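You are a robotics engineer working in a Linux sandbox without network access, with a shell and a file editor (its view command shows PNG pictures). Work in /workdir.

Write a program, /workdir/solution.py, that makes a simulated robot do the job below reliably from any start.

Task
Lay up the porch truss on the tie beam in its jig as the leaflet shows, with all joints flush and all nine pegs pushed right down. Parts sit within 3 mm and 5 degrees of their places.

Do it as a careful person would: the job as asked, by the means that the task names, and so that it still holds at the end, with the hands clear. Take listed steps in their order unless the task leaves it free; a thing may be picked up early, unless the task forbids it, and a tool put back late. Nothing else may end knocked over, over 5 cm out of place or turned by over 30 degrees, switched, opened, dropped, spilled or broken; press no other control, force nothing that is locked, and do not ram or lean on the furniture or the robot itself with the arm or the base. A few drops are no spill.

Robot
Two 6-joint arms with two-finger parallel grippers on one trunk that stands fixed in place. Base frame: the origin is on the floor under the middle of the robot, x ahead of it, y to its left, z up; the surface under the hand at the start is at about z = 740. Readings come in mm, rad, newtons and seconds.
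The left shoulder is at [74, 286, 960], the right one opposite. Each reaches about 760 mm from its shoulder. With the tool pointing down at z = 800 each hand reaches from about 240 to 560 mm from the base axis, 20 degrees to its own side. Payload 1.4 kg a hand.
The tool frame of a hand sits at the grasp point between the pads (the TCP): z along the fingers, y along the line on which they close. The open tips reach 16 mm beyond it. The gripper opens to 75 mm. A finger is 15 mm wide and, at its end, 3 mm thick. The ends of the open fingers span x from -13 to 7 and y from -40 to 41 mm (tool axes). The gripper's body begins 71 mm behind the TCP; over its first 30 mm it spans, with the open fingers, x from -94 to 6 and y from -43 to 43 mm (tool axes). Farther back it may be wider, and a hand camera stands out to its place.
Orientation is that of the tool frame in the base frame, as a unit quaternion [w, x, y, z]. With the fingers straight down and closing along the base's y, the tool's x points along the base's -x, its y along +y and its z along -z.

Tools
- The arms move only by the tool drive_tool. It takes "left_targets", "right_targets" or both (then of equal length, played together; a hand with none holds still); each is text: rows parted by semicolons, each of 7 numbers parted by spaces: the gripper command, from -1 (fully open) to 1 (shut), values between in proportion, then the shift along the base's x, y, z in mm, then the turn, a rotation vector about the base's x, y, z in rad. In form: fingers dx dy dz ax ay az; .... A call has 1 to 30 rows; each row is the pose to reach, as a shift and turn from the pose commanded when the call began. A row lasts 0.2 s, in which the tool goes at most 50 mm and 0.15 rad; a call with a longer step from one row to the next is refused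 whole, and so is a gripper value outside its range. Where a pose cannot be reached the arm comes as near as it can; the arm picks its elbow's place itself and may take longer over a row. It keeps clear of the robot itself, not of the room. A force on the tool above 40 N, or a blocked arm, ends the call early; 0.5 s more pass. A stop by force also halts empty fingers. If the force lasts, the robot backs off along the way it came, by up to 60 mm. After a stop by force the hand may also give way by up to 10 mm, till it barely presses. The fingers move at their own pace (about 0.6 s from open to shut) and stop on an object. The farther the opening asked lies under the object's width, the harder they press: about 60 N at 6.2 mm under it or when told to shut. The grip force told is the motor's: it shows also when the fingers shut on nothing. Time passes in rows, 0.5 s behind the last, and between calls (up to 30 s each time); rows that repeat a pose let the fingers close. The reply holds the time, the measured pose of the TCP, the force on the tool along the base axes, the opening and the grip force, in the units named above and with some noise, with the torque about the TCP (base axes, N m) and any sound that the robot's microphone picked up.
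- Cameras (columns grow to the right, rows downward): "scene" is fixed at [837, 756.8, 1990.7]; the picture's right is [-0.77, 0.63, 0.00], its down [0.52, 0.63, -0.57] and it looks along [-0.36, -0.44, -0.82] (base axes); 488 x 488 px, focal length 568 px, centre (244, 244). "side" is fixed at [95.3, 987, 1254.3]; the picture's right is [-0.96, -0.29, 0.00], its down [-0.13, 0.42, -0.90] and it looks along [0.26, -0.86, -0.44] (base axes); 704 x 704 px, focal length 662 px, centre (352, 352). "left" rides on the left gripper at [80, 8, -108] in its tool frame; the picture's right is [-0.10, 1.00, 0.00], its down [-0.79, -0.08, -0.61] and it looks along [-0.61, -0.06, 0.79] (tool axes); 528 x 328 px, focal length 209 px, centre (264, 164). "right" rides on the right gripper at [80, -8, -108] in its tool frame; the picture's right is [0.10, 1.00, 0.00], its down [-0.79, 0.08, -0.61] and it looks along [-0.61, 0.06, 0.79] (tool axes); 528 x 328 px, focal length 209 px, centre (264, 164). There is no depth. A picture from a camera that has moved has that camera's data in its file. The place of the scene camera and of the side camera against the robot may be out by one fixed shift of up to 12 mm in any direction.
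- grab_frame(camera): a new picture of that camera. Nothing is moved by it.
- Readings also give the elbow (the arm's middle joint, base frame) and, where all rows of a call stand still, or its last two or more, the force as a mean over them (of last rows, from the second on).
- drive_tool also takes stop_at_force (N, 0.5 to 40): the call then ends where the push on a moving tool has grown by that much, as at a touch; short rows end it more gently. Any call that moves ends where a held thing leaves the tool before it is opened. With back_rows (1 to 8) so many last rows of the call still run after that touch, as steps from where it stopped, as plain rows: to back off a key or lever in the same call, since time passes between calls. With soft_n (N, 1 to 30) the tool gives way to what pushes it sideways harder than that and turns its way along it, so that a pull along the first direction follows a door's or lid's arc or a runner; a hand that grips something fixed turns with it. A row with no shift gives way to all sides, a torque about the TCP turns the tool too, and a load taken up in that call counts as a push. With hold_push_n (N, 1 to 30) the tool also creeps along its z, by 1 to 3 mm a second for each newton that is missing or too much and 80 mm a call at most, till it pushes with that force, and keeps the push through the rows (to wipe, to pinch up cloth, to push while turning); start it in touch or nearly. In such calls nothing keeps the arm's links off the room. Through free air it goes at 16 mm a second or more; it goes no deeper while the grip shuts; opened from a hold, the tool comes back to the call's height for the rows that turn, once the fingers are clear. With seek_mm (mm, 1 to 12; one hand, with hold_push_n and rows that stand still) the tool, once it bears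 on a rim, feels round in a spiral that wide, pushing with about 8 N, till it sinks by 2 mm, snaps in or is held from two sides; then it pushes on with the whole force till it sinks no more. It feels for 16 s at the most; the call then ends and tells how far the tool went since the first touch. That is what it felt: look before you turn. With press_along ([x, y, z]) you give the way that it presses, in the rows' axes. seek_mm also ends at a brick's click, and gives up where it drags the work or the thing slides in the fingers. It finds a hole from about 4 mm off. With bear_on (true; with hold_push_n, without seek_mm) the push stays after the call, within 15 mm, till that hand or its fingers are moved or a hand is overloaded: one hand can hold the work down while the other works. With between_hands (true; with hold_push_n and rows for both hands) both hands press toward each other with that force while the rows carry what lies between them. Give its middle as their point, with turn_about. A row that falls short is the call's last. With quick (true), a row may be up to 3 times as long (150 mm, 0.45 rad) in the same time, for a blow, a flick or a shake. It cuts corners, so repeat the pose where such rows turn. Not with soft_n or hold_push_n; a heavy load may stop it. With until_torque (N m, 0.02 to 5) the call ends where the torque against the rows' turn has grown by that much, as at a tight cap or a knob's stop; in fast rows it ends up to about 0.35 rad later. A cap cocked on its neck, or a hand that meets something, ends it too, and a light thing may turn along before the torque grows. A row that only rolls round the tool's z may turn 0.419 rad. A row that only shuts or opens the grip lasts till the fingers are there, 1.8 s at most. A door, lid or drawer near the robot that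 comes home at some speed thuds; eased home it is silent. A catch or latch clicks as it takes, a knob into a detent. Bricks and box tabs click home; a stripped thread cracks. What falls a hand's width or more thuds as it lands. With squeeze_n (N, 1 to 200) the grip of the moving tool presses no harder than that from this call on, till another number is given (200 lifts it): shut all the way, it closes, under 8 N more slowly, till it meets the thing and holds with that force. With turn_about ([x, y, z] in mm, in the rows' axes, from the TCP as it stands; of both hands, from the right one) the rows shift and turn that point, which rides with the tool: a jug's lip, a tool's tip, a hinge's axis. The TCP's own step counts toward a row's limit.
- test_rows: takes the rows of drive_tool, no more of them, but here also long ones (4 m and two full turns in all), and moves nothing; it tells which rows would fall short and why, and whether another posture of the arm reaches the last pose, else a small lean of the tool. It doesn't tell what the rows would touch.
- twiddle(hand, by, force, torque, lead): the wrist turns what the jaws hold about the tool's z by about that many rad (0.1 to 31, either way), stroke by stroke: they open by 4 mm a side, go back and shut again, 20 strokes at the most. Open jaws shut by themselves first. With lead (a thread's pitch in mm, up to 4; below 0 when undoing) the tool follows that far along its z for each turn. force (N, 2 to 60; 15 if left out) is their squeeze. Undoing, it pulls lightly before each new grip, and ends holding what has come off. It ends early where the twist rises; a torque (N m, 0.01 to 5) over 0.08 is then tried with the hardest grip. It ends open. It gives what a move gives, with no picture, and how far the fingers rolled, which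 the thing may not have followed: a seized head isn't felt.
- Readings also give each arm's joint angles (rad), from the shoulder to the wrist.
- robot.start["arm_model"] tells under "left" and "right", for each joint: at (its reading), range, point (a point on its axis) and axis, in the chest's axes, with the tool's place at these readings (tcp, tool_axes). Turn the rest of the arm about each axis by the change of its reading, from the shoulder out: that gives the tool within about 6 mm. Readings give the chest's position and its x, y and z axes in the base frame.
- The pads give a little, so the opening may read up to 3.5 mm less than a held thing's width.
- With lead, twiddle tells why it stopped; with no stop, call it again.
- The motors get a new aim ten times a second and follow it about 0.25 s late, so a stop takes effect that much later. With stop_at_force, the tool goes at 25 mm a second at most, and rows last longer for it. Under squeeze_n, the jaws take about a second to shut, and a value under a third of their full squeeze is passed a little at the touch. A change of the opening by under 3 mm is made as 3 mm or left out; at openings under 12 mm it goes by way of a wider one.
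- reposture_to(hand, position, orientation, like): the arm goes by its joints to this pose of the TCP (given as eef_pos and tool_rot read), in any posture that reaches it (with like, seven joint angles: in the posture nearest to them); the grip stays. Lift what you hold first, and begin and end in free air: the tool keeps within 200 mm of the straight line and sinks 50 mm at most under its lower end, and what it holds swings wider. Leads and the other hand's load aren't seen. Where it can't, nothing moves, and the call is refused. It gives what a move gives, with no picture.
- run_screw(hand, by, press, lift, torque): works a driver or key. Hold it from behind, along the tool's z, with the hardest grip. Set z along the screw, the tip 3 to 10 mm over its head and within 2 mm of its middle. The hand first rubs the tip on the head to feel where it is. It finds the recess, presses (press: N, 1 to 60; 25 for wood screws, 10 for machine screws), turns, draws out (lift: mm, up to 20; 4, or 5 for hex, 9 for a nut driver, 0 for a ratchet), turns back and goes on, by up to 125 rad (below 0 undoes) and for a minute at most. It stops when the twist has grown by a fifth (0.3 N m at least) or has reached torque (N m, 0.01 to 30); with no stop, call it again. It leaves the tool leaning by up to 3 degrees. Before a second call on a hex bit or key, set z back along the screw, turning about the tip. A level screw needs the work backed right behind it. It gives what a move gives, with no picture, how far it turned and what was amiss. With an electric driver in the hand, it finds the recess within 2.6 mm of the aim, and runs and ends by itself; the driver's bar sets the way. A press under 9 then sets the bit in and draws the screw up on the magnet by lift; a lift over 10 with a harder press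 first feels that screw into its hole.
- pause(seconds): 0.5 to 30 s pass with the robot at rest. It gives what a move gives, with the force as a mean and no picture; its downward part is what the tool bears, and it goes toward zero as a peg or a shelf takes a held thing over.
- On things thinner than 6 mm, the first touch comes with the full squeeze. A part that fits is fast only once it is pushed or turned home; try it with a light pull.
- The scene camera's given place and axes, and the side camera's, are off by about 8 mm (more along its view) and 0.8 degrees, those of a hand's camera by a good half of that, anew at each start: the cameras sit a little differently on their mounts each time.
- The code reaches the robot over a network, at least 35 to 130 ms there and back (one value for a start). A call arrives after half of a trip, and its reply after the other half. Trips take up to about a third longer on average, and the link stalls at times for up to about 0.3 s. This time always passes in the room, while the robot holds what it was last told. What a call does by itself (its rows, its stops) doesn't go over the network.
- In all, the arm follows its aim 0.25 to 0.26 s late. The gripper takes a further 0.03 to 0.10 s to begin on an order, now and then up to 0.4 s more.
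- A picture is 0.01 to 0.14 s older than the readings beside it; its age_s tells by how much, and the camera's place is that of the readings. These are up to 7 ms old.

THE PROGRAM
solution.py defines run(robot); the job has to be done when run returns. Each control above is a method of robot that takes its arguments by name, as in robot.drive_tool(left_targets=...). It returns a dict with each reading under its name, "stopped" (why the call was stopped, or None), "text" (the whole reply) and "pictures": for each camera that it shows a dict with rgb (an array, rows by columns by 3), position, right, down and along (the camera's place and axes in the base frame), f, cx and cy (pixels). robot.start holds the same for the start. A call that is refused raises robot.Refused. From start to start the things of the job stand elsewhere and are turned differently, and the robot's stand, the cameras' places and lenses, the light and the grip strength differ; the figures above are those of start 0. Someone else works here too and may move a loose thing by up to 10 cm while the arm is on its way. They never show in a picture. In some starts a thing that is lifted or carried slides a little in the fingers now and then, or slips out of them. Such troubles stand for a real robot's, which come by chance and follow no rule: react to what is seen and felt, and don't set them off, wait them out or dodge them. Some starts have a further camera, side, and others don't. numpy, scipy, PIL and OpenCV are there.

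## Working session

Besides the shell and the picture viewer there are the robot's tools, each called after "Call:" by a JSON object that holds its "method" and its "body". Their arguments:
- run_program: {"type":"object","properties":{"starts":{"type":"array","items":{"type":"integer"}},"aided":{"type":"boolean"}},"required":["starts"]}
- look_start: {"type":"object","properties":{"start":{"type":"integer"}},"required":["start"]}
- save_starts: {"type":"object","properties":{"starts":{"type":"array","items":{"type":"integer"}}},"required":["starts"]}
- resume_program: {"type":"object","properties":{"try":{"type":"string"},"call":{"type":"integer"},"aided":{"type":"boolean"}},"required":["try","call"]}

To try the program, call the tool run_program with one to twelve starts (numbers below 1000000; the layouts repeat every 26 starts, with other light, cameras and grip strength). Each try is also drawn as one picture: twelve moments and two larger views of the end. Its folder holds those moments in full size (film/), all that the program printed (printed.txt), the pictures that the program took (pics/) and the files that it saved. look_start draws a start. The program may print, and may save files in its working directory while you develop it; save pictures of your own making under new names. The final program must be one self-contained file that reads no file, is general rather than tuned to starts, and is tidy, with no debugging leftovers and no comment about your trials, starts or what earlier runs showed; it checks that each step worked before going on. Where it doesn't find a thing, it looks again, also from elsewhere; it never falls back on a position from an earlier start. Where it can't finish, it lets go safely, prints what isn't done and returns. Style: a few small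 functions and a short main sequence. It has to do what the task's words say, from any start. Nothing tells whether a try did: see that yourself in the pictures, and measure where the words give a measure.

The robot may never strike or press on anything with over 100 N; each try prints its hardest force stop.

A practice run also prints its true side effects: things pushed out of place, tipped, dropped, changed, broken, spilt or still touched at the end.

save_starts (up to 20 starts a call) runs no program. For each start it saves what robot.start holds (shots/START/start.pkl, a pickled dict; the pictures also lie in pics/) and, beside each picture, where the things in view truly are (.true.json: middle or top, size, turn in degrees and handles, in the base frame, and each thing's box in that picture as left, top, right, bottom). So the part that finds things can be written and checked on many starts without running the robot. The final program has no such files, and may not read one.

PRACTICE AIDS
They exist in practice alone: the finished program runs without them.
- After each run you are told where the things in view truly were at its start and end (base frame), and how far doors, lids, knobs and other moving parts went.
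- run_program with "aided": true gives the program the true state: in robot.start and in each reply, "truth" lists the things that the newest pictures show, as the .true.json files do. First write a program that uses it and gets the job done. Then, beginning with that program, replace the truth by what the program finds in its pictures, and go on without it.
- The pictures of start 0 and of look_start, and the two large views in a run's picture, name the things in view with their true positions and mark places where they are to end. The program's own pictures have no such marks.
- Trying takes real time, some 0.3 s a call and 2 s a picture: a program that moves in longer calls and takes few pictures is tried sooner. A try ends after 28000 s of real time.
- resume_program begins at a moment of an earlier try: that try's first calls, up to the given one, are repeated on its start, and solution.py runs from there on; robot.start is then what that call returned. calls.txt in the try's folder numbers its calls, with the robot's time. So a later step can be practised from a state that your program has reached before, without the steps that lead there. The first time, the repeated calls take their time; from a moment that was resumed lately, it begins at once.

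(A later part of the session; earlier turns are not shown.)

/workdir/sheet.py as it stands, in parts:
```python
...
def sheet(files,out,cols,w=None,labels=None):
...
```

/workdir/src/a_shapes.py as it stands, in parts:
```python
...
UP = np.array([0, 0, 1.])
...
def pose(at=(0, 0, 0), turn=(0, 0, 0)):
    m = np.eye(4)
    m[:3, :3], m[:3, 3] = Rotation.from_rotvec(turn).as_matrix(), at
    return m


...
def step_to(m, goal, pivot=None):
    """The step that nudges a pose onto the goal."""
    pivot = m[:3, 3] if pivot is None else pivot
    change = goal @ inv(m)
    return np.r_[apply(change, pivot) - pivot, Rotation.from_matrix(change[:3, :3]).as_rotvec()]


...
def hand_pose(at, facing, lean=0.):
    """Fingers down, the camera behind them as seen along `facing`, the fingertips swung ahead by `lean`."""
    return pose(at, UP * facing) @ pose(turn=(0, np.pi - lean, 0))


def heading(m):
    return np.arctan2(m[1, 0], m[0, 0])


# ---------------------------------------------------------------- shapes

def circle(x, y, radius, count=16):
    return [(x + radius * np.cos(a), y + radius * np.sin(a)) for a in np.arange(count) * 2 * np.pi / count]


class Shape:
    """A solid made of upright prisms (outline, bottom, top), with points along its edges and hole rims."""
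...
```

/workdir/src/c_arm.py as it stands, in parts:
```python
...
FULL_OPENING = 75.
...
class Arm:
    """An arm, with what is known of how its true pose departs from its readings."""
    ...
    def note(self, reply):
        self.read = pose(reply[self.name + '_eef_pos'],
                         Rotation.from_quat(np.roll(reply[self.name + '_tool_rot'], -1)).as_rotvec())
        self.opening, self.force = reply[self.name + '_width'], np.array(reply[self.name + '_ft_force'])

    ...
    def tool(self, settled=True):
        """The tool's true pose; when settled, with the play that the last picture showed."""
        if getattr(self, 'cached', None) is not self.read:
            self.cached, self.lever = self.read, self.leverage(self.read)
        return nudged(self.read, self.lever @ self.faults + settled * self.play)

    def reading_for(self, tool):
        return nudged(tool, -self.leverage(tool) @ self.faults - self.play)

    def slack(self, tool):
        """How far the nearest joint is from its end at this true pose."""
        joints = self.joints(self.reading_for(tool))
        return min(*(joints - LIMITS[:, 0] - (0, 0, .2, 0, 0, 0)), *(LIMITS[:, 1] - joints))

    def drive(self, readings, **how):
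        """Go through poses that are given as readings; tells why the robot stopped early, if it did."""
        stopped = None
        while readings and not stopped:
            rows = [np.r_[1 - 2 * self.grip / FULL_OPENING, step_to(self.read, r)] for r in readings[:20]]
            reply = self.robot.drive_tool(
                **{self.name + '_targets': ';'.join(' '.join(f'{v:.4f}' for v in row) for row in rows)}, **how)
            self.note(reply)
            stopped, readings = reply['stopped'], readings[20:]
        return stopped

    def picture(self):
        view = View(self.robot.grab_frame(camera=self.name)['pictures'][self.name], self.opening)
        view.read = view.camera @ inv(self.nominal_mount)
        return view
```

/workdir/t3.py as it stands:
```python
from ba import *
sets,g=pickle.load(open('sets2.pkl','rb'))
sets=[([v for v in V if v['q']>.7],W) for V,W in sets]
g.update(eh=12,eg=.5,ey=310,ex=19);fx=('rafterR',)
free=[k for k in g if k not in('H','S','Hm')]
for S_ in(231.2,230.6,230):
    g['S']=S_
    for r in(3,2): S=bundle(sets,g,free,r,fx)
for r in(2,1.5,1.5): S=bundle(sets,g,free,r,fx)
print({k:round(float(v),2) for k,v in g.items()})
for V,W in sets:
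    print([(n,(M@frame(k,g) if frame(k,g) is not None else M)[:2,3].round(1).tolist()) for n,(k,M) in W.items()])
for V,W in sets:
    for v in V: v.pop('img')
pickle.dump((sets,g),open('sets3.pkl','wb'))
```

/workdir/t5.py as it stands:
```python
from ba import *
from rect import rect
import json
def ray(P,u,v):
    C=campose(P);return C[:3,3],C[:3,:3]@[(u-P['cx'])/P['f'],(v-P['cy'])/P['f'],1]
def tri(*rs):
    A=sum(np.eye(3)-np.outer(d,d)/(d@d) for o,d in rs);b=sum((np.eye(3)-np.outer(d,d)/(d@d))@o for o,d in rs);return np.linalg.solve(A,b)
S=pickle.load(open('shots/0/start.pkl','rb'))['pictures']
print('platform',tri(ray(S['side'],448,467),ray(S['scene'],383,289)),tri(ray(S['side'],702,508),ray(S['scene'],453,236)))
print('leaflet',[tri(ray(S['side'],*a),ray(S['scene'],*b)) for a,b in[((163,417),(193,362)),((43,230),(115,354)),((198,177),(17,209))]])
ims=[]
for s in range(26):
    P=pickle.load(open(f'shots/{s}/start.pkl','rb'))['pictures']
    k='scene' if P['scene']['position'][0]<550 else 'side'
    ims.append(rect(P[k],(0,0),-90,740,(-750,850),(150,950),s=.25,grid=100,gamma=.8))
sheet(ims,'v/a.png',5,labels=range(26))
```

View /workdir/start0/pics/000_scene.png

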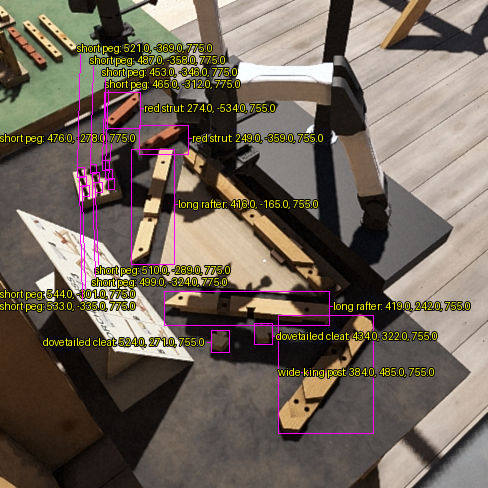

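View /workdir/start0/pics/000_side.png

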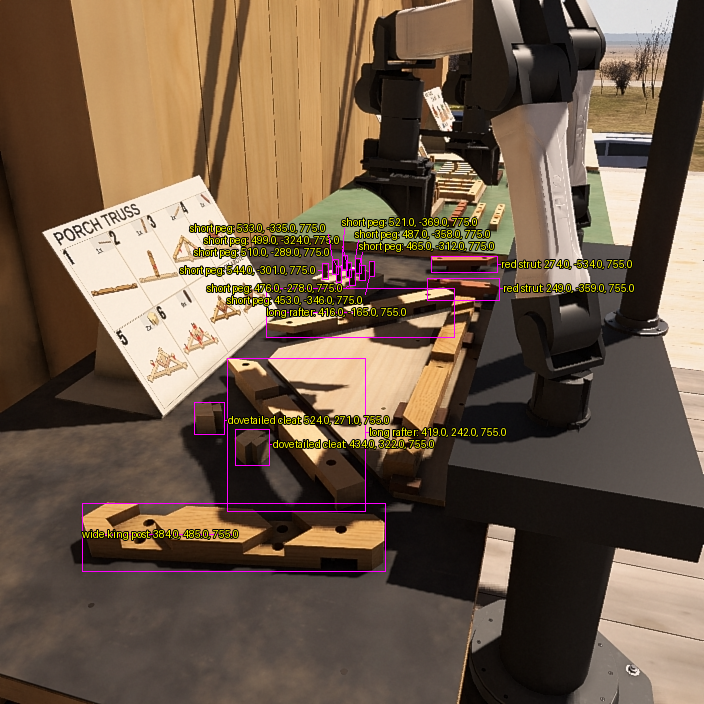

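```bash
cd /workdir; cat sheet.py; sed -n 1,200p ba.py | head -120; ls v | head -50; ls shots/1 shots/1/pics; cat shots/1/pics/*scene.true.json | head -c 1500
```

```text
import sys
from PIL import Image,ImageDraw
def sheet(files,out,cols,w=None,labels=None):
    ims=[Image.open(f).convert('RGB') if isinstance(f,str) else f for f in files]
    if w: ims=[i.resize((w,int(i.height*w/i.width)),Image.LANCZOS) for i in ims]
    W=max(i.width for i in ims);H=max(i.height for i in ims)
    S=Image.new('RGB',(W*cols,H*((len(ims)+cols-1)//cols)))
    for k,i in enumerate(ims):
        S.paste(i,(k%cols*W,k//cols*H))
        if labels: ImageDraw.Draw(S).text((k%cols*W+3,k//cols*H+3),str(labels[k]),fill=(255,255,0))
    S.save(out)
"""dev: bundle adjustment of cameras, things and shape"""
from geo import *
import pickle, scipy.sparse as sp
from PIL import Image
from sheet import sheet
np.set_printoptions(precision=2,suppress=True,linewidth=200)
def frame(kind,g):
    "pose of the truth frame in the part's own coordinates"
    m=-1 if kind.endswith('R') else 1
    if kind=='post': return T4(p=((g['p0']+g['p1'])/2,0,15))
    if kind.startswith('raf'):
        x,y=rs(g,(g['tail']+(2*g['S']+g['wr']*Q-2*g['gap_r'])/Q)/2,0);return T4(rz(135*m),(x,y*m,15))
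    if kind.startswith('str'):
        t=(-g['ws']+g['gap_s']*Q+(g['S']-g['X0'])/Q+g['wr']+g['end_s'])/2;return T4(rz(45*m),(g['X0']+t/Q,m*t/Q,15))
    if kind=='cleat': return T4(p=(0,(g['cd']-g['cl'])/2,15))
def world(truth,jig,g,flip=False):
    W={'jig':('jig',T4(p=(*jig,740+g['bt'])))}
    sel=lambda n:[t for t in truth if n in t['name']]
    P=lambda t,k:T4(rz(t['yaw']),t['centre'])@inv(frame(k,g))
    W['post']=('post',P(sel('post')[0],'post'))
    for t,k in zip(sel('rafter'),['rafterL','rafterR']): W[k]=(k,P(t,k))
    for t,k in zip(sel('strut'),['strutL','strutR'][::-1 if flip else 1]): W[k]=(k,P(t,k))
    for i,t in enumerate(sel('cleat')): W['cleat%d'%i]=('cleat',P(t,'cleat'))
    pg=sel('peg');c=np.mean([t['centre'] for t in pg],0)
    W['block']=('block',T4(rz(pg[0]['yaw']),(c[0],c[1],740)))
    return W
def gmask(L,h):
    a=np.array([e['pic']['rgb'] for e in L if e['hand']==h]).astype('f').max(3)
    m=np.percentile(a,80,axis=0);d=(m<np.median(m[:100])*.55).astype('u1');d[:128]=0
    d=cv2.morphologyEx(d,cv2.MORPH_OPEN,np.ones((3,3),'u1'))
    n,lab=cv2.connectedComponents(d);d=(lab==lab[300,264]).astype('u1')
    d=cv2.morphologyEx(d,cv2.MORPH_CLOSE,np.ones((15,15),'u1'));d[265:,110:440]=1
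    return cv2.dilate(d,np.ones((9,9),'u1'))>0
def visible(v,W,S,names=None):
    out={}
    C=v['C'];P=v['pic'];h,w=P['rgb'].shape[:2]
    for n,(k,M) in W.items():
        if names and n not in names: continue
        X=app(M,S[k].P);uv=project(P,C,X);z=(X-C[:3,3])@C[:3,2]
        i=np.where((z>30)&(uv[:,0]>3)&(uv[:,0]<w-3)&(uv[:,1]>3)&(uv[:,1]<h-3)&(z<v.get('far',450)))[0]
        if v.get('mask') is not None: i=i[~v['mask'][uv[i,1].astype(int),uv[i,0].astype(int)]]
        for n2,(k2,M2) in W.items():
            if len(i): Mi=inv(M2);i=i[~S[k2].hides(app(Mi,X[i]),app(Mi,C[:3,3]))]
        if len(i)>3: out[n]=i
    return out
def observe(v,W,S,reach,vis):
    O=[];C=v['C'];P=v['pic']
    if 'img' not in v: v['img']=cv2.GaussianBlur(P['rgb'].astype('f'),(0,0),.6)
    for n,i in vis.items():
        k,M=W[n];X=app(M,S[k].P[i]);uv=project(P,C,X);t=project(P,C,X+S[k].T[i]@M[:3,:3].T)-uv
        l=np.linalg.norm(t,axis=1);nr=t[:,::-1]*[1,-1]/l[:,None]
        d,val=find_edges(v['img'],uv,nr,reach)
        O.append((n,i,X,uv,nr,d,val*np.minimum(1,l*2.5/3)*np.where(S[k].hole[i],2,1)))
    return O
def jac(P,C,X,nr):
    c=(X-C[:3,3])@C[:3,:3]
    return (P['f']/c[:,2:]*np.c_[nr,-(nr*c[:,:2]).sum(1)/c[:,2]])@C[:3,:3].T
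def tukey(r,s): return np.maximum(0,1-(r/s)**2)**2
def fitcam(v,W,S,reaches=(24,16,12,8,6,4,3,2),sig=(6,6,6,.05,.05,.05),names=None):
    C0=v['C'].copy();sig=np.array(sig)
    for r in reaches:
        O=observe(v,W,S,r,visible(v,W,S,names))
        if not O: return 0
        X,uv,nr,d,val=[np.concatenate([o[k] for o in O]) for k in range(2,7)]
        c=v['C'][:3,3];g=jac(v['pic'],v['C'],X,nr);J=-np.c_[g,np.cross(X-c,g)];x=np.zeros(6);e=diff(v['C'],C0,C0[:3,3])
        for s in(1.3,1,.7,.5,.5):
            w=val*tukey(d-J@x,max(1.2,r*s))/(r*r)
            x=np.linalg.solve(J.T@(J*w[:,None])+np.diag(sig**-2.),J.T@(w*d)-e/sig**2)
        v['C']=nudge(v['C'],x,c)
    return np.mean((val>0)&(abs(d-J@x)<1))
def draw(v,W,S,z=2,reach=2):
    im=cv2.resize((255*(v['pic']['rgb']/255)**.65).astype('u1'),None,fx=z,fy=z,interpolation=cv2.INTER_CUBIC)
    for n,i,X,uv,nr,d,val in observe(v,W,S,reach,visible(v,W,S)):
        for p,dd,vv in zip(uv,d,val):
            cv2.circle(im,tuple(((p*z-.5)*16).astype(int)),14,(0,200,0) if vv>0 and abs(dd)<.8 else (255,0,255),-1,cv2.LINE_AA,4)
    return Image.fromarray(im)
def bundle(sets,g,free,reach,fixed=('jig',),verbose=True):
    "sets: list of (views,W)"
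    sh=shapes(g);S={k:Solid(s,g) for k,s in sh.items()};dP={k:[] for k in S}
    for f in free:
        g2=dict(g);g2[f]+=.01;s2=shapes(g2)
        for k in S: dP[k].append((S[k].points(segments(s2[k],g2))[0]-S[k].P)/.01)
    dP={k:np.array(v).reshape(len(free),-1,3) if free else np.zeros((0,len(S[k].P),3)) for k,v in dP.items()}
    col={};n=len(free)
    for a,(V,W) in enumerate(sets):
        for i in range(len(V)): col[a,i]=n;n+=6
        for k in W: col[a,k]=n;n+=3
    Js=[];D=[];Wt=[];pr=np.full(n,1e-3);pr[:len(free)]=.3
    for a,(V,W) in enumerate(sets):
        for k in fixed: pr[col[a,k]:col[a,k]+3]=[1e6,1e6,1e10]
        for i,v in enumerate(V):
            pr[col[a,i]:col[a,i]+6]=[.1]*3+[1e3]*3
            for nm,ix,X,uv,nr,d,val in observe(v,W,S,reach,visible(v,W,S)):
                k,M=W[nm];gr=jac(v['pic'],v['C'],X,nr)
                Js_=np.einsum('fnk,nk->nf',dP[k][:,ix],gr@M[:3,:3])
                if 'bt' in free and nm=='jig': Js_[:,free.index('bt')]+=gr[:,2]
                B=np.c_[Js_,-gr,-np.cross(X-v['C'][:3,3],gr),gr[:,:2],np.cross(X-app(M,S[k].c),gr)[:,2]]
                cols=np.r_[np.arange(len(free)),col[a,i]+np.arange(6),col[a,nm]+np.arange(3)]
                rr,cc=np.nonzero(abs(B)>1e-7)
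                Js.append(sp.csr_matrix((B[rr,cc],(rr,cols[cc])),shape=(len(d),n)));D.append(d);Wt.append(val)
    J=sp.vstack(Js).tocsr();d=np.concatenate(D);val=np.concatenate(Wt);x=np.zeros(n)
    for s in(1.2,1,.7,.5,.5):
        w=val*tukey(d-J@x,max(1.,reach*s));H=(J.T@sp.diags(w)@J).toarray()+np.diag(pr)
        x=np.linalg.solve(H,J.T@(w*d))
    res=d-J@x;ok=(val>0)&(abs(res)<1)
    if verbose: print('reach',reach,'inl',ok.mean().round(3),'rms',res[ok].std().round(3))
    for f,dx in zip(free,x): g[f]+=dx
    for a,(V,W) in enumerate(sets):
        for i,v in enumerate(V): v['C']=nudge(v['C'],x[col[a,i]:col[a,i]+6],v['C'][:3,3])
        for nm,(k,M) in W.items():
            u=x[col[a,nm]:col[a,nm]+3];M=nudge(M,np.r_[u[:2],0,0,0,u[2]],app(M,S[k].c))
            if nm=='jig': M[2,3]=740+g['bt']
            W[nm]=(k,M)
    return S
a.png
b.png
c.png
shots/1:
pics
start.pkl

shots/1/pics:
000_left.json
000_left.png
000_left.true.json
000_right.json
000_right.png
000_right.true.json
000_scene.json
000_scene.png
000_scene.true.json
000_side.json
000_side.png
000_side.true.json
{"time_s": 0.0, "things": [{"name": "wide king post", "centre": [416.0, 464.0, 755.0], "size": [330.0, 54.0, 30.0], "yaw": -30.0, "tilt": 0, "foot_top_z": [740.0, 770.0], "box": [98, 330, 221, 476]}, {"name": "long rafter", "centre": [466.0, 144.0, 755.0], "size": [396.0, 38.0, 30.0], "yaw": 135.0, "tilt": 0, "foot_top_z": [740.0, 770.0], "box": [165, 221, 247, 340]}, {"name": "long rafter", "centre": [466.0, -265.0, 755.0], "size": [396.0, 38.0, 30.0], "yaw": -135.0, "tilt": 0, "foot_top_z": [740.0, 770.0], "box": [191, 162, 321, 199]}, {"name": "red strut", "centre": [322.0, -472.0, 755.0], "size": [159.0, 30.0, 30.0], "yaw": 15.0, "tilt": 0, "foot_top_z": [740.0, 770.0], "box": [315, 152, 349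, 166]}, {"name": "red strut", "centre": [288.0, -570.0, 755.0], "size": [159.0, 30.0, 30.0], "yaw": -171.0, "tilt": 0, "foot_top_z": [740.0, 770.0], "box": [318, 139, 356, 154]}, {"name": "dovetailed cleat", "centre": [434.0, 254.0, 755.0], "size": [42.0, 37.0, 30.0], "yaw": -59.0, "tilt": 0, "foot_top_z": [740.0, 770.0], "box": [184, 296, 204, 320]}, {"name": "dovetailed cleat", "centre": [565.0, 238.0, 755.0], "size": [42.0, 37.0, 30.0], "yaw": -122.0, "tilt": 0, "foot_top_z": [740.0, 770.0], "box": [131, 275, 151, 299]}, {"name": "short peg", "centre": [524.0, -360.0, 775.0], "size": [12.0, 12.0, 55.0], "yaw": -84.0, "tilt": 0, "foot_top_z": [748.0, 803.0], "box": [248, 148, 252, 159]}, {"name": "short peg", "centre": [528.0, -396.0, 775.0], "size": [12.0, 12.0, 55.0], "yaw": -84.0
```

```bash
cd /workdir; mkdir -p old; mv t1.py t2.py t3.py t4.py t5.py mask.py ov.py sets.pkl sets2.pkl old/ 2>/dev/null
python - <<'E'
import re
s=open('src/c_arm.py').read()
a=s.index('    def drive(');b=s.index('    def picture(')
s=s[:a]+'''    def send(self, steps, **how):
        """Play steps that count from the pose last commanded; tells why the robot stopped early, if it did."""
        rows = ';'.join(' '.join(f'{v:.4f}' for v in (1 - 2 * self.grip / FULL_OPENING, *step)) for step in steps)
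        reply = self.robot.drive_tool(**{self.name + '_targets': rows}, **how)
        self.note(reply)
        return reply['stopped']

    def follow(self, path, **how):
        """Go along true poses. What the hand had fallen short of its last command is made up on the way."""
        readings = [self.reading_for(tool) for tool in path]
        for k in range(0, len(path), 22):
            if stopped := self.send([step_to(self.read, reading) for reading in readings[k:k + 22]], **how):
                return stopped

    def arc(self, start, goal, inward=0., pace=1.):
        """Poses along an arc about the arm's base, on which the wrist keeps within its range."""
        def polar(tool):
            x, y = tool[:2, 3] - self.base[:2]
            swing = np.arctan2(y, x)
            return np.array([swing, np.hypot(x, y), tool[2, 3], swing + wrapped(facing_of(tool) - swing)])

        first, change = polar(start), polar(goal) - polar(start)
        tilt = step_to(start, pose(turn=-UP * change[3]) @ goal)[3:]
        length = norm(change[:3] * (first[1] + max(change[1], 0), 1, 1)) + 3 * abs(inward)
        count = int(max(length / 26, (abs(change[3]) + norm(tilt)) / .085) / pace) + 1
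        path = []
        for t in (1 - np.cos(np.pi * np.arange(1, count + 1) / count)) / 2:
            swing, radius, z, _ = first + t * change - (0, inward * np.sin(np.pi * t), 0, 0)
            path.append(pose(turn=UP * t * change[3]) @ pose(turn=t * tilt) @ start)
            path[-1][:3, 3] = *(self.base[:2] + radius * np.array([np.cos(swing), np.sin(swing)])), z
        return path

    def station(self, swing, radius, z, lean=0., twist=0.):
        """A pose given about the arm's own base; a swing above zero is outward."""
        swing *= self.side
        at = *(self.base[:2] + radius * np.array([np.cos(swing), np.sin(swing)])), z
        return hand_pose(at, swing + twist * self.side, lean)

'''+s[b:]
open('src/c_arm.py','w').write(s)
s=open('src/a_shapes.py').read()
s=s.replace('''def heading(m):
    return np.arctan2(m[1, 0], m[0, 0])
''','''def heading(m):
    return np.arctan2(m[1, 0], m[0, 0])


def facing_of(tool):
    return np.arctan2(-tool[0, 1], tool[1, 1])


def wrapped(angle):
    return (angle + np.pi) % (2 * np.pi) - np.pi
''')
open('src/a_shapes.py','w').write(s)
E
cat > x_survey.py <<'E'

import pickle
SURVEY = [(-.85, 330, 960, -.2, .6), (-.95, 380, 900, -.1, .3), (-.6, 340, 930, -.1, -.5), (-.55, 430, 900, 0, .2), (-.2, 300, 960, -.2, 0), (-.1, 430, 900, 0, 0),
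          (.3, 420, 900, 0, -.2), (.3, 290, 960, -.2, 0), (.75, 400, 900, -.1, -.3), (.9, 290, 960, -.2, 0)]
def run(robot):
    arms=[Arm(robot,'left'),Arm(robot,'right')];log=[]
    for arm in arms:
        for s in SURVEY:
            goal=arm.station(*s);path=arm.arc(arm.tool(),goal)
            sl=min(arm.slack(p) for p in path)
            st=arm.follow(path)
            if st or sl<0: print(arm.name,s,st,sl)
            r=robot.grab_frame(camera=arm.name)
            log.append((arm.name,r['pictures'][arm.name],arm.opening))
    pickle.dump((robot.start,log),open('log.pkl','wb'))
E
cat src/a_shapes.py src/b_sight.py src/c_arm.py x_survey.py > solution.py
python - <<'E'
import pickle
exec(open('/workdir/solution.py').read())
class Rb: pass
rb=Rb();rb.start=pickle.load(open('/workdir/shots/1/start.pkl','rb'))
for n in('left','right'):
    arm=Arm(rb,n);cur=arm.tool()
    for s in SURVEY:
        g=arm.station(*s);p=arm.arc(cur,g);st=np.array([step_to(a,b) for a,b in zip([cur]+p,p)])
        print(n,g[:3,3].round(),len(p),norm(st[:,:3],axis=1).max().round(),norm(st[:,3:],axis=1).max().round(3),round(min(arm.slack(q) for q in p),2),abs(p[-1]-g).max().round(6));cur=g
E
```

```text
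left [278.  52. 960.] 6 12.0 0.08 0.03 0.0
left [281.  -9. 900.] 6 22.0 0.103 0.04 0.0
left [341. 108. 930.] 6 34.0 0.113 0.2 0.0
left [427.  75. 900.] 11 14.0 0.108 0.17 0.0
left [354. 240. 960.] 8 37.0 0.048 0.04 0.0
left [488. 257. 900.] 6 37.0 0.056 0.05 0.0
left [461. 424. 900.] 7 38.0 0.045 0.17 0.0
left [337. 386. 960.] 6 36.0 0.071 0.06 0.0
left [353. 573. 900.] 9 35.0 0.031 0.06 0.0
left [240. 527. 960.] 7 30.0 0.103 0.06 0.0
right [278. -52. 960.] 24 36.0 0.021 0.03 0.0
right [281.   9. 900.] 6 22.0 0.103 0.04 0.0
right [ 341. -108.  930.] 6 34.0 0.113 0.2 0.0
right [427. -75. 900.] 11 14.0 0.108 0.17 0.0
right [ 354. -240.  960.] 8 37.0 0.048 0.04 0.0
right [ 488. -257.  900.] 6 37.0 0.056 0.05 0.0
right [ 461. -424.  900.] 7 38.0 0.045 0.17 0.0
right [ 337. -386.  960.] 6 36.0 0.071 0.06 0.0
right [ 353. -573.  900.] 9 35.0 0.031 0.06 0.0
right [ 240. -527.  960.] 7 30.0 0.103 0.06 0.0
```

```bash
cd /workdir; sed -i 's/960, -.2/960, -.14/g' x_survey.py; cat src/a_shapes.py src/b_sight.py src/c_arm.py x_survey.py > solution.py
```

```text
(no output)
```

Call:
{"method": "run_program", "body": {"starts": [0,3,5,7,11,14,22,24]}}

```text
start 0: the program ran to its end; ended at 46 s after 41 calls; force stops 0; side effects: none; picture: runs/007_start0/film.png
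truly, at the start (base frame, mm): wide king post middle [384.0, 485.0, 755.0], turned 13.0 degrees; long rafter middle [419.0, 242.0, 755.0], turned 135.0 degrees; long rafter middle [416.0, -165.0, 755.0], turned -135.0 degrees; red strut middle [249.0, -359.0, 755.0], turned 2.0 degrees; red strut middle [274.0, -534.0, 755.0], turned 18.0 degrees; dovetailed cleat middle [434.0, 322.0, 755.0], turned -106.0 degrees; dovetailed cleat middle [524.0, 271.0, 755.0], turned -56.0 degrees; short peg middle [476.0, -278.0, 775.0], turned -109.0 degrees; short peg middle [465.0, -312.0, 775.0], turned -109.0 degrees; short peg middle [453.0, -346.0, 775.0], turned -109.0 degrees; short peg middle [510.0, -289.0, 775.0], turned -109.0 degrees; short peg middle [499.0, -324.0, 775.0], turned -109.0 degrees; short peg middle [487.0, -358.0, 775.0], turned -109.0 degrees; short peg middle [544.0, -301.0, 775.0], turned -109.0 degrees; short peg middle [533.0, -335.0, 775.0], turned -109.0 degrees; short peg middle [521.0, -369.0, 775.0], turned -109.0 degrees
truly, at the end (base frame, mm): wide king post middle [384.0, 485.0, 755.0], turned 13.0 degrees; long rafter middle [419.0, 242.0, 755.0], turned 135.0 degrees; long rafter middle [416.0, -165.0, 755.0], turned -135.0 degrees; red strut middle [249.0, -359.0, 755.0], turned 2.0 degrees; red strut middle [274.0, -534.0, 755.0], turned 18.0 degrees; dovetailed cleat middle [434.0, 322.0, 755.0], turned -106.0 degrees; dovetailed cleat middle [524.0, 271.0, 755.0], turned -56.0 degrees; short peg middle [476.0, -278.0, 775.0], turned -109.0 degrees; short peg middle [465.0, -312.0, 775.0], turned -109.0 degrees; short peg middle [453.0, -346.0, 775.0], turned -109.0 degrees; short peg middle [510.0, -289.0, 775.0], turned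 -109.0 degrees; short peg middle [499.0, -324.0, 775.0], turned -109.0 degrees; short peg middle [487.0, -358.0, 775.0], turned -109.0 degrees; short peg middle [544.0, -301.0, 775.0], turned -109.0 degrees; short peg middle [533.0, -335.0, 775.0], turned -109.0 degrees; short peg middle [521.0, -369.0, 775.0], turned -109.0 degrees

start 3: the program ran to its end; ended at 48 s after 41 calls; force stops 0; side effects: none; picture: runs/007_start3/film.png
truly, at the start (base frame, mm): wide king post middle [451.0, 363.0, 755.0], turned -1.0 degrees; long rafter middle [509.0, 144.0, 755.0], turned 132.0 degrees; long rafter middle [460.0, -296.0, 755.0], turned -131.0 degrees; red strut middle [236.0, -541.0, 755.0], turned -114.0 degrees; red strut middle [466.0, -533.0, 755.0], turned -14.0 degrees; dovetailed cleat middle [578.0, 249.0, 755.0], turned -67.0 degrees; dovetailed cleat middle [446.0, 440.0, 755.0], turned -95.0 degrees; short peg middle [547.0, -259.0, 775.0], turned -128.0 degrees; short peg middle [524.0, -287.0, 775.0], turned -128.0 degrees; short peg middle [502.0, -315.0, 775.0], turned -128.0 degrees; short peg middle [575.0, -281.0, 775.0], turned -128.0 degrees; short peg middle [553.0, -309.0, 775.0], turned -128.0 degrees; short peg middle [530.0, -337.0, 775.0], turned -128.0 degrees; short peg middle [603.0, -303.0, 775.0], turned -128.0 degrees; short peg middle [581.0, -332.0, 775.0], turned -128.0 degrees; short peg middle [559.0, -360.0, 775.0], turned -128.0 degrees
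truly, at the end (base frame, mm): wide king post middle [451.0, 363.0, 755.0], turned -1.0 degrees; long rafter middle [509.0, 144.0, 755.0], turned 132.0 degrees; long rafter middle [460.0, -296.0, 755.0], turned -131.0 degrees; red strut middle [236.0, -541.0, 755.0], turned -114.0 degrees; red strut middle [466.0, -533.0, 755.0], turned -14.0 degrees; dovetailed cleat middle [578.0, 249.0, 755.0], turned -67.0 degrees; dovetailed cleat middle [446.0, 440.0, 755.0], turned -95.0 degrees; short peg middle [547.0, -259.0, 775.0], turned -128.0 degrees; short peg middle [524.0, -287.0, 775.0], turned -128.0 degrees; short peg middle [502.0, -315.0, 775.0], turned -128.0 degrees; short peg middle [575.0, -281.0, 775.0], turned -128.0 degrees; short peg middle [553.0, -309.0, 775.0], turned -128.0 degrees; short peg middle [530.0, -337.0, 775.0], turned -128.0 degrees; short peg middle [603.0, -303.0, 775.0], turned -128.0 degrees; short peg middle [581.0, -332.0, 775.0], turned -128.0 degrees; short peg middle [559.0, -360.0, 775.0], turned -128.0 degrees

start 5: the program ran to its end; ended at 44 s after 40 calls; force stops 0; side effects: none; picture: runs/007_start5/film.png
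truly, at the start (base frame, mm): wide king post middle [321.0, 524.0, 755.0], turned -172.0 degrees; long rafter middle [431.0, 291.0, 755.0], turned 133.0 degrees; long rafter middle [413.0, -156.0, 755.0], turned -127.0 degrees; red strut middle [553.0, -405.0, 755.0], turned 143.0 degrees; red strut middle [234.0, -471.0, 755.0], turned 165.0 degrees; dovetailed cleat middle [420.0, 405.0, 755.0], turned -103.0 degrees; dovetailed cleat middle [537.0, 373.0, 755.0], turned -105.0 degrees; short peg middle [462.0, -173.0, 775.0], turned -66.0 degrees; short peg middle [476.0, -206.0, 775.0], turned -66.0 degrees; short peg middle [491.0, -238.0, 775.0], turned -66.0 degrees; short peg middle [495.0, -158.0, 775.0], turned -66.0 degrees; short peg middle [509.0, -191.0, 775.0], turned -66.0 degrees; short peg middle [524.0, -224.0, 775.0], turned -66.0 degrees; short peg middle [528.0, -144.0, 775.0], turned -66.0 degrees; short peg middle [542.0, -177.0, 775.0], turned -66.0 degrees; short peg middle [557.0, -209.0, 775.0], turned -66.0 degrees
truly, at the end (base frame, mm): wide king post middle [321.0, 524.0, 755.0], turned -172.0 degrees; long rafter middle [431.0, 291.0, 755.0], turned 133.0 degrees; long rafter middle [413.0, -156.0, 755.0], turned -127.0 degrees; red strut middle [553.0, -405.0, 755.0], turned 143.0 degrees; red strut middle [234.0, -471.0, 755.0], turned 165.0 degrees; dovetailed cleat middle [420.0, 405.0, 755.0], turned -103.0 degrees; dovetailed cleat middle [537.0, 373.0, 755.0], turned -105.0 degrees; short peg middle [462.0, -173.0, 775.0], turned -66.0 degrees; short peg middle [476.0, -206.0, 775.0], turned -66.0 degrees; short peg middle [491.0, -238.0, 775.0], turned -66.0 degrees; short peg middle [495.0, -158.0, 775.0], turned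 -66.0 degrees; short peg middle [509.0, -191.0, 775.0], turned -66.0 degrees; short peg middle [524.0, -224.0, 775.0], turned -66.0 degrees; short peg middle [528.0, -144.0, 775.0], turned -66.0 degrees; short peg middle [542.0, -177.0, 775.0], turned -66.0 degrees; short peg middle [557.0, -209.0, 775.0], turned -66.0 degrees

start 7: the program ran to its end; ended at 47 s after 41 calls; force stops 0; side effects: none; picture: runs/007_start7/film.png
truly, at the start (base frame, mm): wide king post middle [450.0, 457.0, 755.0], turned -11.0 degrees; long rafter middle [516.0, 194.0, 755.0], turned 135.0 degrees; long rafter middle [520.0, -197.0, 755.0], turned -135.0 degrees; red strut middle [330.0, -409.0, 755.0], turned -15.0 degrees; red strut middle [537.0, -480.0, 755.0], turned 179.0 degrees; dovetailed cleat middle [520.0, 258.0, 755.0], turned -74.0 degrees; dovetailed cleat middle [626.0, 170.0, 755.0], turned -52.0 degrees; short peg middle [533.0, -304.0, 775.0], turned -62.0 degrees; short peg middle [550.0, -336.0, 775.0], turned -62.0 degrees; short peg middle [566.0, -368.0, 775.0], turned -62.0 degrees; short peg middle [565.0, -288.0, 775.0], turned -62.0 degrees; short peg middle [581.0, -319.0, 775.0], turned -62.0 degrees; short peg middle [598.0, -351.0, 775.0], turned -62.0 degrees; short peg middle [597.0, -271.0, 775.0], turned -62.0 degrees; short peg middle [613.0, -303.0, 775.0], turned -62.0 degrees; short peg middle [630.0, -335.0, 775.0], turned -62.0 degrees
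truly, at the end (base frame, mm): wide king post middle [450.0, 457.0, 755.0], turned -11.0 degrees; long rafter middle [516.0, 194.0, 755.0], turned 135.0 degrees; long rafter middle [520.0, -197.0, 755.0], turned -135.0 degrees; red strut middle [330.0, -409.0, 755.0], turned -15.0 degrees; red strut middle [537.0, -480.0, 755.0], turned 179.0 degrees; dovetailed cleat middle [520.0, 258.0, 755.0], turned -74.0 degrees; dovetailed cleat middle [626.0, 170.0, 755.0], turned -52.0 degrees; short peg middle [533.0, -304.0, 775.0], turned -62.0 degrees; short peg middle [550.0, -336.0, 775.0], turned -62.0 degrees; short peg middle [566.0, -368.0, 775.0], turned -62.0 degrees; short peg middle [565.0, -288.0, 775.0], turned -62.0 degrees; short peg middle [581.0, -319.0, 775.0], turned -62.0 degrees; short peg middle [598.0, -351.0, 775.0], turned -62.0 degrees; short peg middle [597.0, -271.0, 775.0], turned -62.0 degrees; short peg middle [613.0, -303.0, 775.0], turned -62.0 degrees; short peg middle [630.0, -335.0, 775.0], turned -62.0 degrees

start 11: the program ran to its end; ended at 44 s after 40 calls; force stops 0; side effects: none; picture: runs/007_start11/film.png
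truly, at the start (base frame, mm): wide king post middle [430.0, 351.0, 755.0], turned -22.0 degrees; long rafter middle [651.0, 214.0, 755.0], turned -90.0 degrees; long rafter middle [521.0, -303.0, 755.0], turned -136.0 degrees; red strut middle [312.0, -570.0, 755.0], turned 58.0 degrees; red strut middle [514.0, -616.0, 755.0], turned -175.0 degrees; dovetailed cleat middle [446.0, 167.0, 755.0], turned -25.0 degrees; dovetailed cleat middle [548.0, 209.0, 755.0], turned -82.0 degrees; short peg middle [510.0, -425.0, 775.0], turned -130.0 degrees; short peg middle [487.0, -453.0, 775.0], turned -130.0 degrees; short peg middle [463.0, -481.0, 775.0], turned -130.0 degrees; short peg middle [537.0, -448.0, 775.0], turned -130.0 degrees; short peg middle [514.0, -476.0, 775.0], turned -130.0 degrees; short peg middle [491.0, -504.0, 775.0], turned -130.0 degrees; short peg middle [565.0, -471.0, 775.0], turned -130.0 degrees; short peg middle [542.0, -499.0, 775.0], turned -130.0 degrees; short peg middle [519.0, -527.0, 775.0], turned -130.0 degrees
truly, at the end (base frame, mm): wide king post middle [430.0, 351.0, 755.0], turned -22.0 degrees; long rafter middle [651.0, 214.0, 755.0], turned -90.0 degrees; long rafter middle [521.0, -303.0, 755.0], turned -136.0 degrees; red strut middle [312.0, -570.0, 755.0], turned 58.0 degrees; red strut middle [514.0, -616.0, 755.0], turned -175.0 degrees; dovetailed cleat middle [446.0, 167.0, 755.0], turned -25.0 degrees; dovetailed cleat middle [548.0, 209.0, 755.0], turned -82.0 degrees; short peg middle [510.0, -425.0, 775.0], turned -130.0 degrees; short peg middle [487.0, -453.0, 775.0], turned -130.0 degrees; short peg middle [463.0, -481.0, 775.0], turned -130.0 degrees; short peg middle [537.0, -448.0, 775.0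], turned -130.0 degrees; short peg middle [514.0, -476.0, 775.0], turned -130.0 degrees; short peg middle [491.0, -504.0, 775.0], turned -130.0 degrees; short peg middle [565.0, -471.0, 775.0], turned -130.0 degrees; short peg middle [542.0, -499.0, 775.0], turned -130.0 degrees; short peg middle [519.0, -527.0, 775.0], turned -130.0 degrees

start 14: the program ran to its end; ended at 44 s after 40 calls; force stops 0; side effects: none; picture: runs/007_start14/film.png
truly, at the start (base frame, mm): wide king post middle [408.0, 465.0, 755.0], turned -2.0 degrees; long rafter middle [484.0, 230.0, 755.0], turned 131.0 degrees; long rafter middle [466.0, -165.0, 755.0], turned -135.0 degrees; red strut middle [400.0, -512.0, 755.0], turned -5.0 degrees; red strut middle [278.0, -394.0, 755.0], turned 30.0 degrees; dovetailed cleat middle [495.0, 367.0, 755.0], turned -75.0 degrees; dovetailed cleat middle [426.0, 569.0, 755.0], turned 171.0 degrees; short peg middle [521.0, -265.0, 775.0], turned -76.0 degrees; short peg middle [529.0, -299.0, 775.0], turned -76.0 degrees; short peg middle [538.0, -334.0, 775.0], turned -76.0 degrees; short peg middle [555.0, -256.0, 775.0], turned -76.0 degrees; short peg middle [564.0, -290.0, 775.0], turned -76.0 degrees; short peg middle [573.0, -325.0, 775.0], turned -76.0 degrees; short peg middle [590.0, -247.0, 775.0], turned -76.0 degrees; short peg middle [599.0, -282.0, 775.0], turned -76.0 degrees; short peg middle [608.0, -316.0, 775.0], turned -76.0 degrees
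truly, at the end (base frame, mm): wide king post middle [408.0, 465.0, 755.0], turned -2.0 degrees; long rafter middle [484.0, 230.0, 755.0], turned 131.0 degrees; long rafter middle [466.0, -165.0, 755.0], turned -135.0 degrees; red strut middle [400.0, -512.0, 755.0], turned -5.0 degrees; red strut middle [278.0, -394.0, 755.0], turned 30.0 degrees; dovetailed cleat middle [495.0, 367.0, 755.0], turned -75.0 degrees; dovetailed cleat middle [426.0, 569.0, 755.0], turned 171.0 degrees; short peg middle [521.0, -265.0, 775.0], turned -76.0 degrees; short peg middle [529.0, -299.0, 775.0], turned -76.0 degrees; short peg middle [538.0, -334.0, 775.0], turned -76.0 degrees; short peg middle [555.0, -256.0, 775.0], turned -76.0 degrees; short peg middle [564.0, -290.0, 775.0], turned -76.0 degrees; short peg middle [573.0, -325.0, 775.0], turned -76.0 degrees; short peg middle [590.0, -247.0, 775.0], turned -76.0 degrees; short peg middle [599.0, -282.0, 775.0], turned -76.0 degrees; short peg middle [608.0, -316.0, 775.0], turned -76.0 degrees

start 22: the program ran to its end; ended at 44 s after 40 calls; force stops 0; side effects: none; picture: runs/007_start22/film.png
truly, at the start (base frame, mm): wide king post middle [383.0, 271.0, 755.0], turned -10.0 degrees; long rafter middle [581.0, 136.0, 755.0], turned 174.0 degrees; long rafter middle [416.0, -315.0, 755.0], turned -135.0 degrees; red strut middle [270.0, -518.0, 755.0], turned 9.0 degrees; red strut middle [325.0, -655.0, 755.0], turned -32.0 degrees; dovetailed cleat middle [566.0, -54.0, 755.0], turned 95.0 degrees; dovetailed cleat middle [419.0, 383.0, 755.0], turned -18.0 degrees; short peg middle [485.0, -392.0, 775.0], turned -104.0 degrees; short peg middle [476.0, -427.0, 775.0], turned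 -104.0 degrees; short peg middle [467.0, -462.0, 775.0], turned -104.0 degrees; short peg middle [520.0, -401.0, 775.0], turned -104.0 degrees; short peg middle [511.0, -436.0, 775.0], turned -104.0 degrees; short peg middle [502.0, -471.0, 775.0], turned -104.0 degrees; short peg middle [555.0, -410.0, 775.0], turned -104.0 degrees; short peg middle [546.0, -445.0, 775.0], turned -104.0 degrees; short peg middle [537.0, -480.0, 775.0], turned -104.0 degrees
truly, at the end (base frame, mm): wide king post middle [383.0, 271.0, 755.0], turned -10.0 degrees; long rafter middle [581.0, 136.0, 755.0], turned 174.0 degrees; long rafter middle [416.0, -315.0, 755.0], turned -135.0 degrees; red strut middle [270.0, -518.0, 755.0], turned 9.0 degrees; red strut middle [325.0, -655.0, 755.0], turned -32.0 degrees; dovetailed cleat middle [566.0, -54.0, 755.0], turned 95.0 degrees; dovetailed cleat middle [419.0, 383.0, 755.0], turned -18.0 degrees; short peg middle [485.0, -392.0, 775.0], turned -104.0 degrees; short peg middle [476.0, -427.0, 775.0], turned -104.0 degrees; short peg middle [467.0, -462.0, 775.0], turned -104.0 degrees; short peg middle [520.0, -401.0, 775.0], turned -104.0 degrees; short peg middle [511.0, -436.0, 775.0], turned -104.0 degrees; short peg middle [502.0, -471.0, 775.0], turned -104.0 degrees; short peg middle [555.0, -410.0, 775.0], turned -104.0 degrees; short peg middle [546.0, -445.0, 775.0], turned -104.0 degrees; short peg middle [537.0, -480.0, 775.0], turned -104.0 degrees

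start 24: the program ran to its end; ended at 48 s after 41 calls; force stops 0; side effects: none; picture: runs/007_start24/film.png
truly, at the start (base frame, mm): wide king post middle [359.0, 279.0, 755.0], turned -6.0 degrees; long rafter middle [487.0, 66.0, 755.0], turned 138.0 degrees; long rafter middle [493.0, -345.0, 755.0], turned -138.0 degrees; red strut middle [527.0, -703.0, 755.0], turned 11.0 degrees; red strut middle [335.0, -591.0, 755.0], turned -34.0 degrees; dovetailed cleat middle [553.0, 166.0, 755.0], turned -78.0 degrees; dovetailed cleat middle [458.0, 185.0, 755.0], turned -98.0 degrees; short peg middle [453.0, -528.0, 775.0], turned -67.0 degrees; short peg middle [467.0, -561.0, 775.0], turned -67.0 degrees; short peg middle [482.0, -594.0, 775.0], turned -67.0 degrees; short peg middle [486.0, -513.0, 775.0], turned -67.0 degrees; short peg middle [500.0, -546.0, 775.0], turned -67.0 degrees; short peg middle [515.0, -579.0, 775.0], turned -67.0 degrees; short peg middle [519.0, -499.0, 775.0], turned -67.0 degrees; short peg middle [533.0, -532.0, 775.0], turned -67.0 degrees; short peg middle [548.0, -565.0, 775.0], turned -67.0 degrees
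truly, at the end (base frame, mm): wide king post middle [359.0, 279.0, 755.0], turned -6.0 degrees; long rafter middle [487.0, 66.0, 755.0], turned 138.0 degrees; long rafter middle [493.0, -345.0, 755.0], turned -138.0 degrees; red strut middle [527.0, -703.0, 755.0], turned 11.0 degrees; red strut middle [335.0, -591.0, 755.0], turned -34.0 degrees; dovetailed cleat middle [553.0, 166.0, 755.0], turned -78.0 degrees; dovetailed cleat middle [458.0, 185.0, 755.0], turned -98.0 degrees; short peg middle [453.0, -528.0, 775.0], turned -67.0 degrees; short peg middle [467.0, -561.0, 775.0], turned -67.0 degrees; short peg middle [482.0, -594.0, 775.0], turned -67.0 degrees; short peg middle [486.0, -513.0, 775.0], turned -67.0 degrees; short peg middle [500.0, -546.0, 775.0], turned -67.0 degrees; short peg middle [515.0, -579.0, 775.0], turned -67.0 degrees; short peg middle [519.0, -499.0, 775.0], turned -67.0 degrees; short peg middle [533.0, -532.0, 775.0], turned -67.0 degrees; short peg middle [548.0, -565.0, 775.0], turned -67.0 degrees
```

```bash
cd /workdir; python - <<'E'
import pickle
from sheet import sheet
from PIL import Image
st,log=pickle.load(open('runs/007_start22/log.pkl','rb'))
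sheet([Image.fromarray(p['rgb']) for h,p,o in log],'v/a.png',5,w=330)
E
```

```text
(no output)
```

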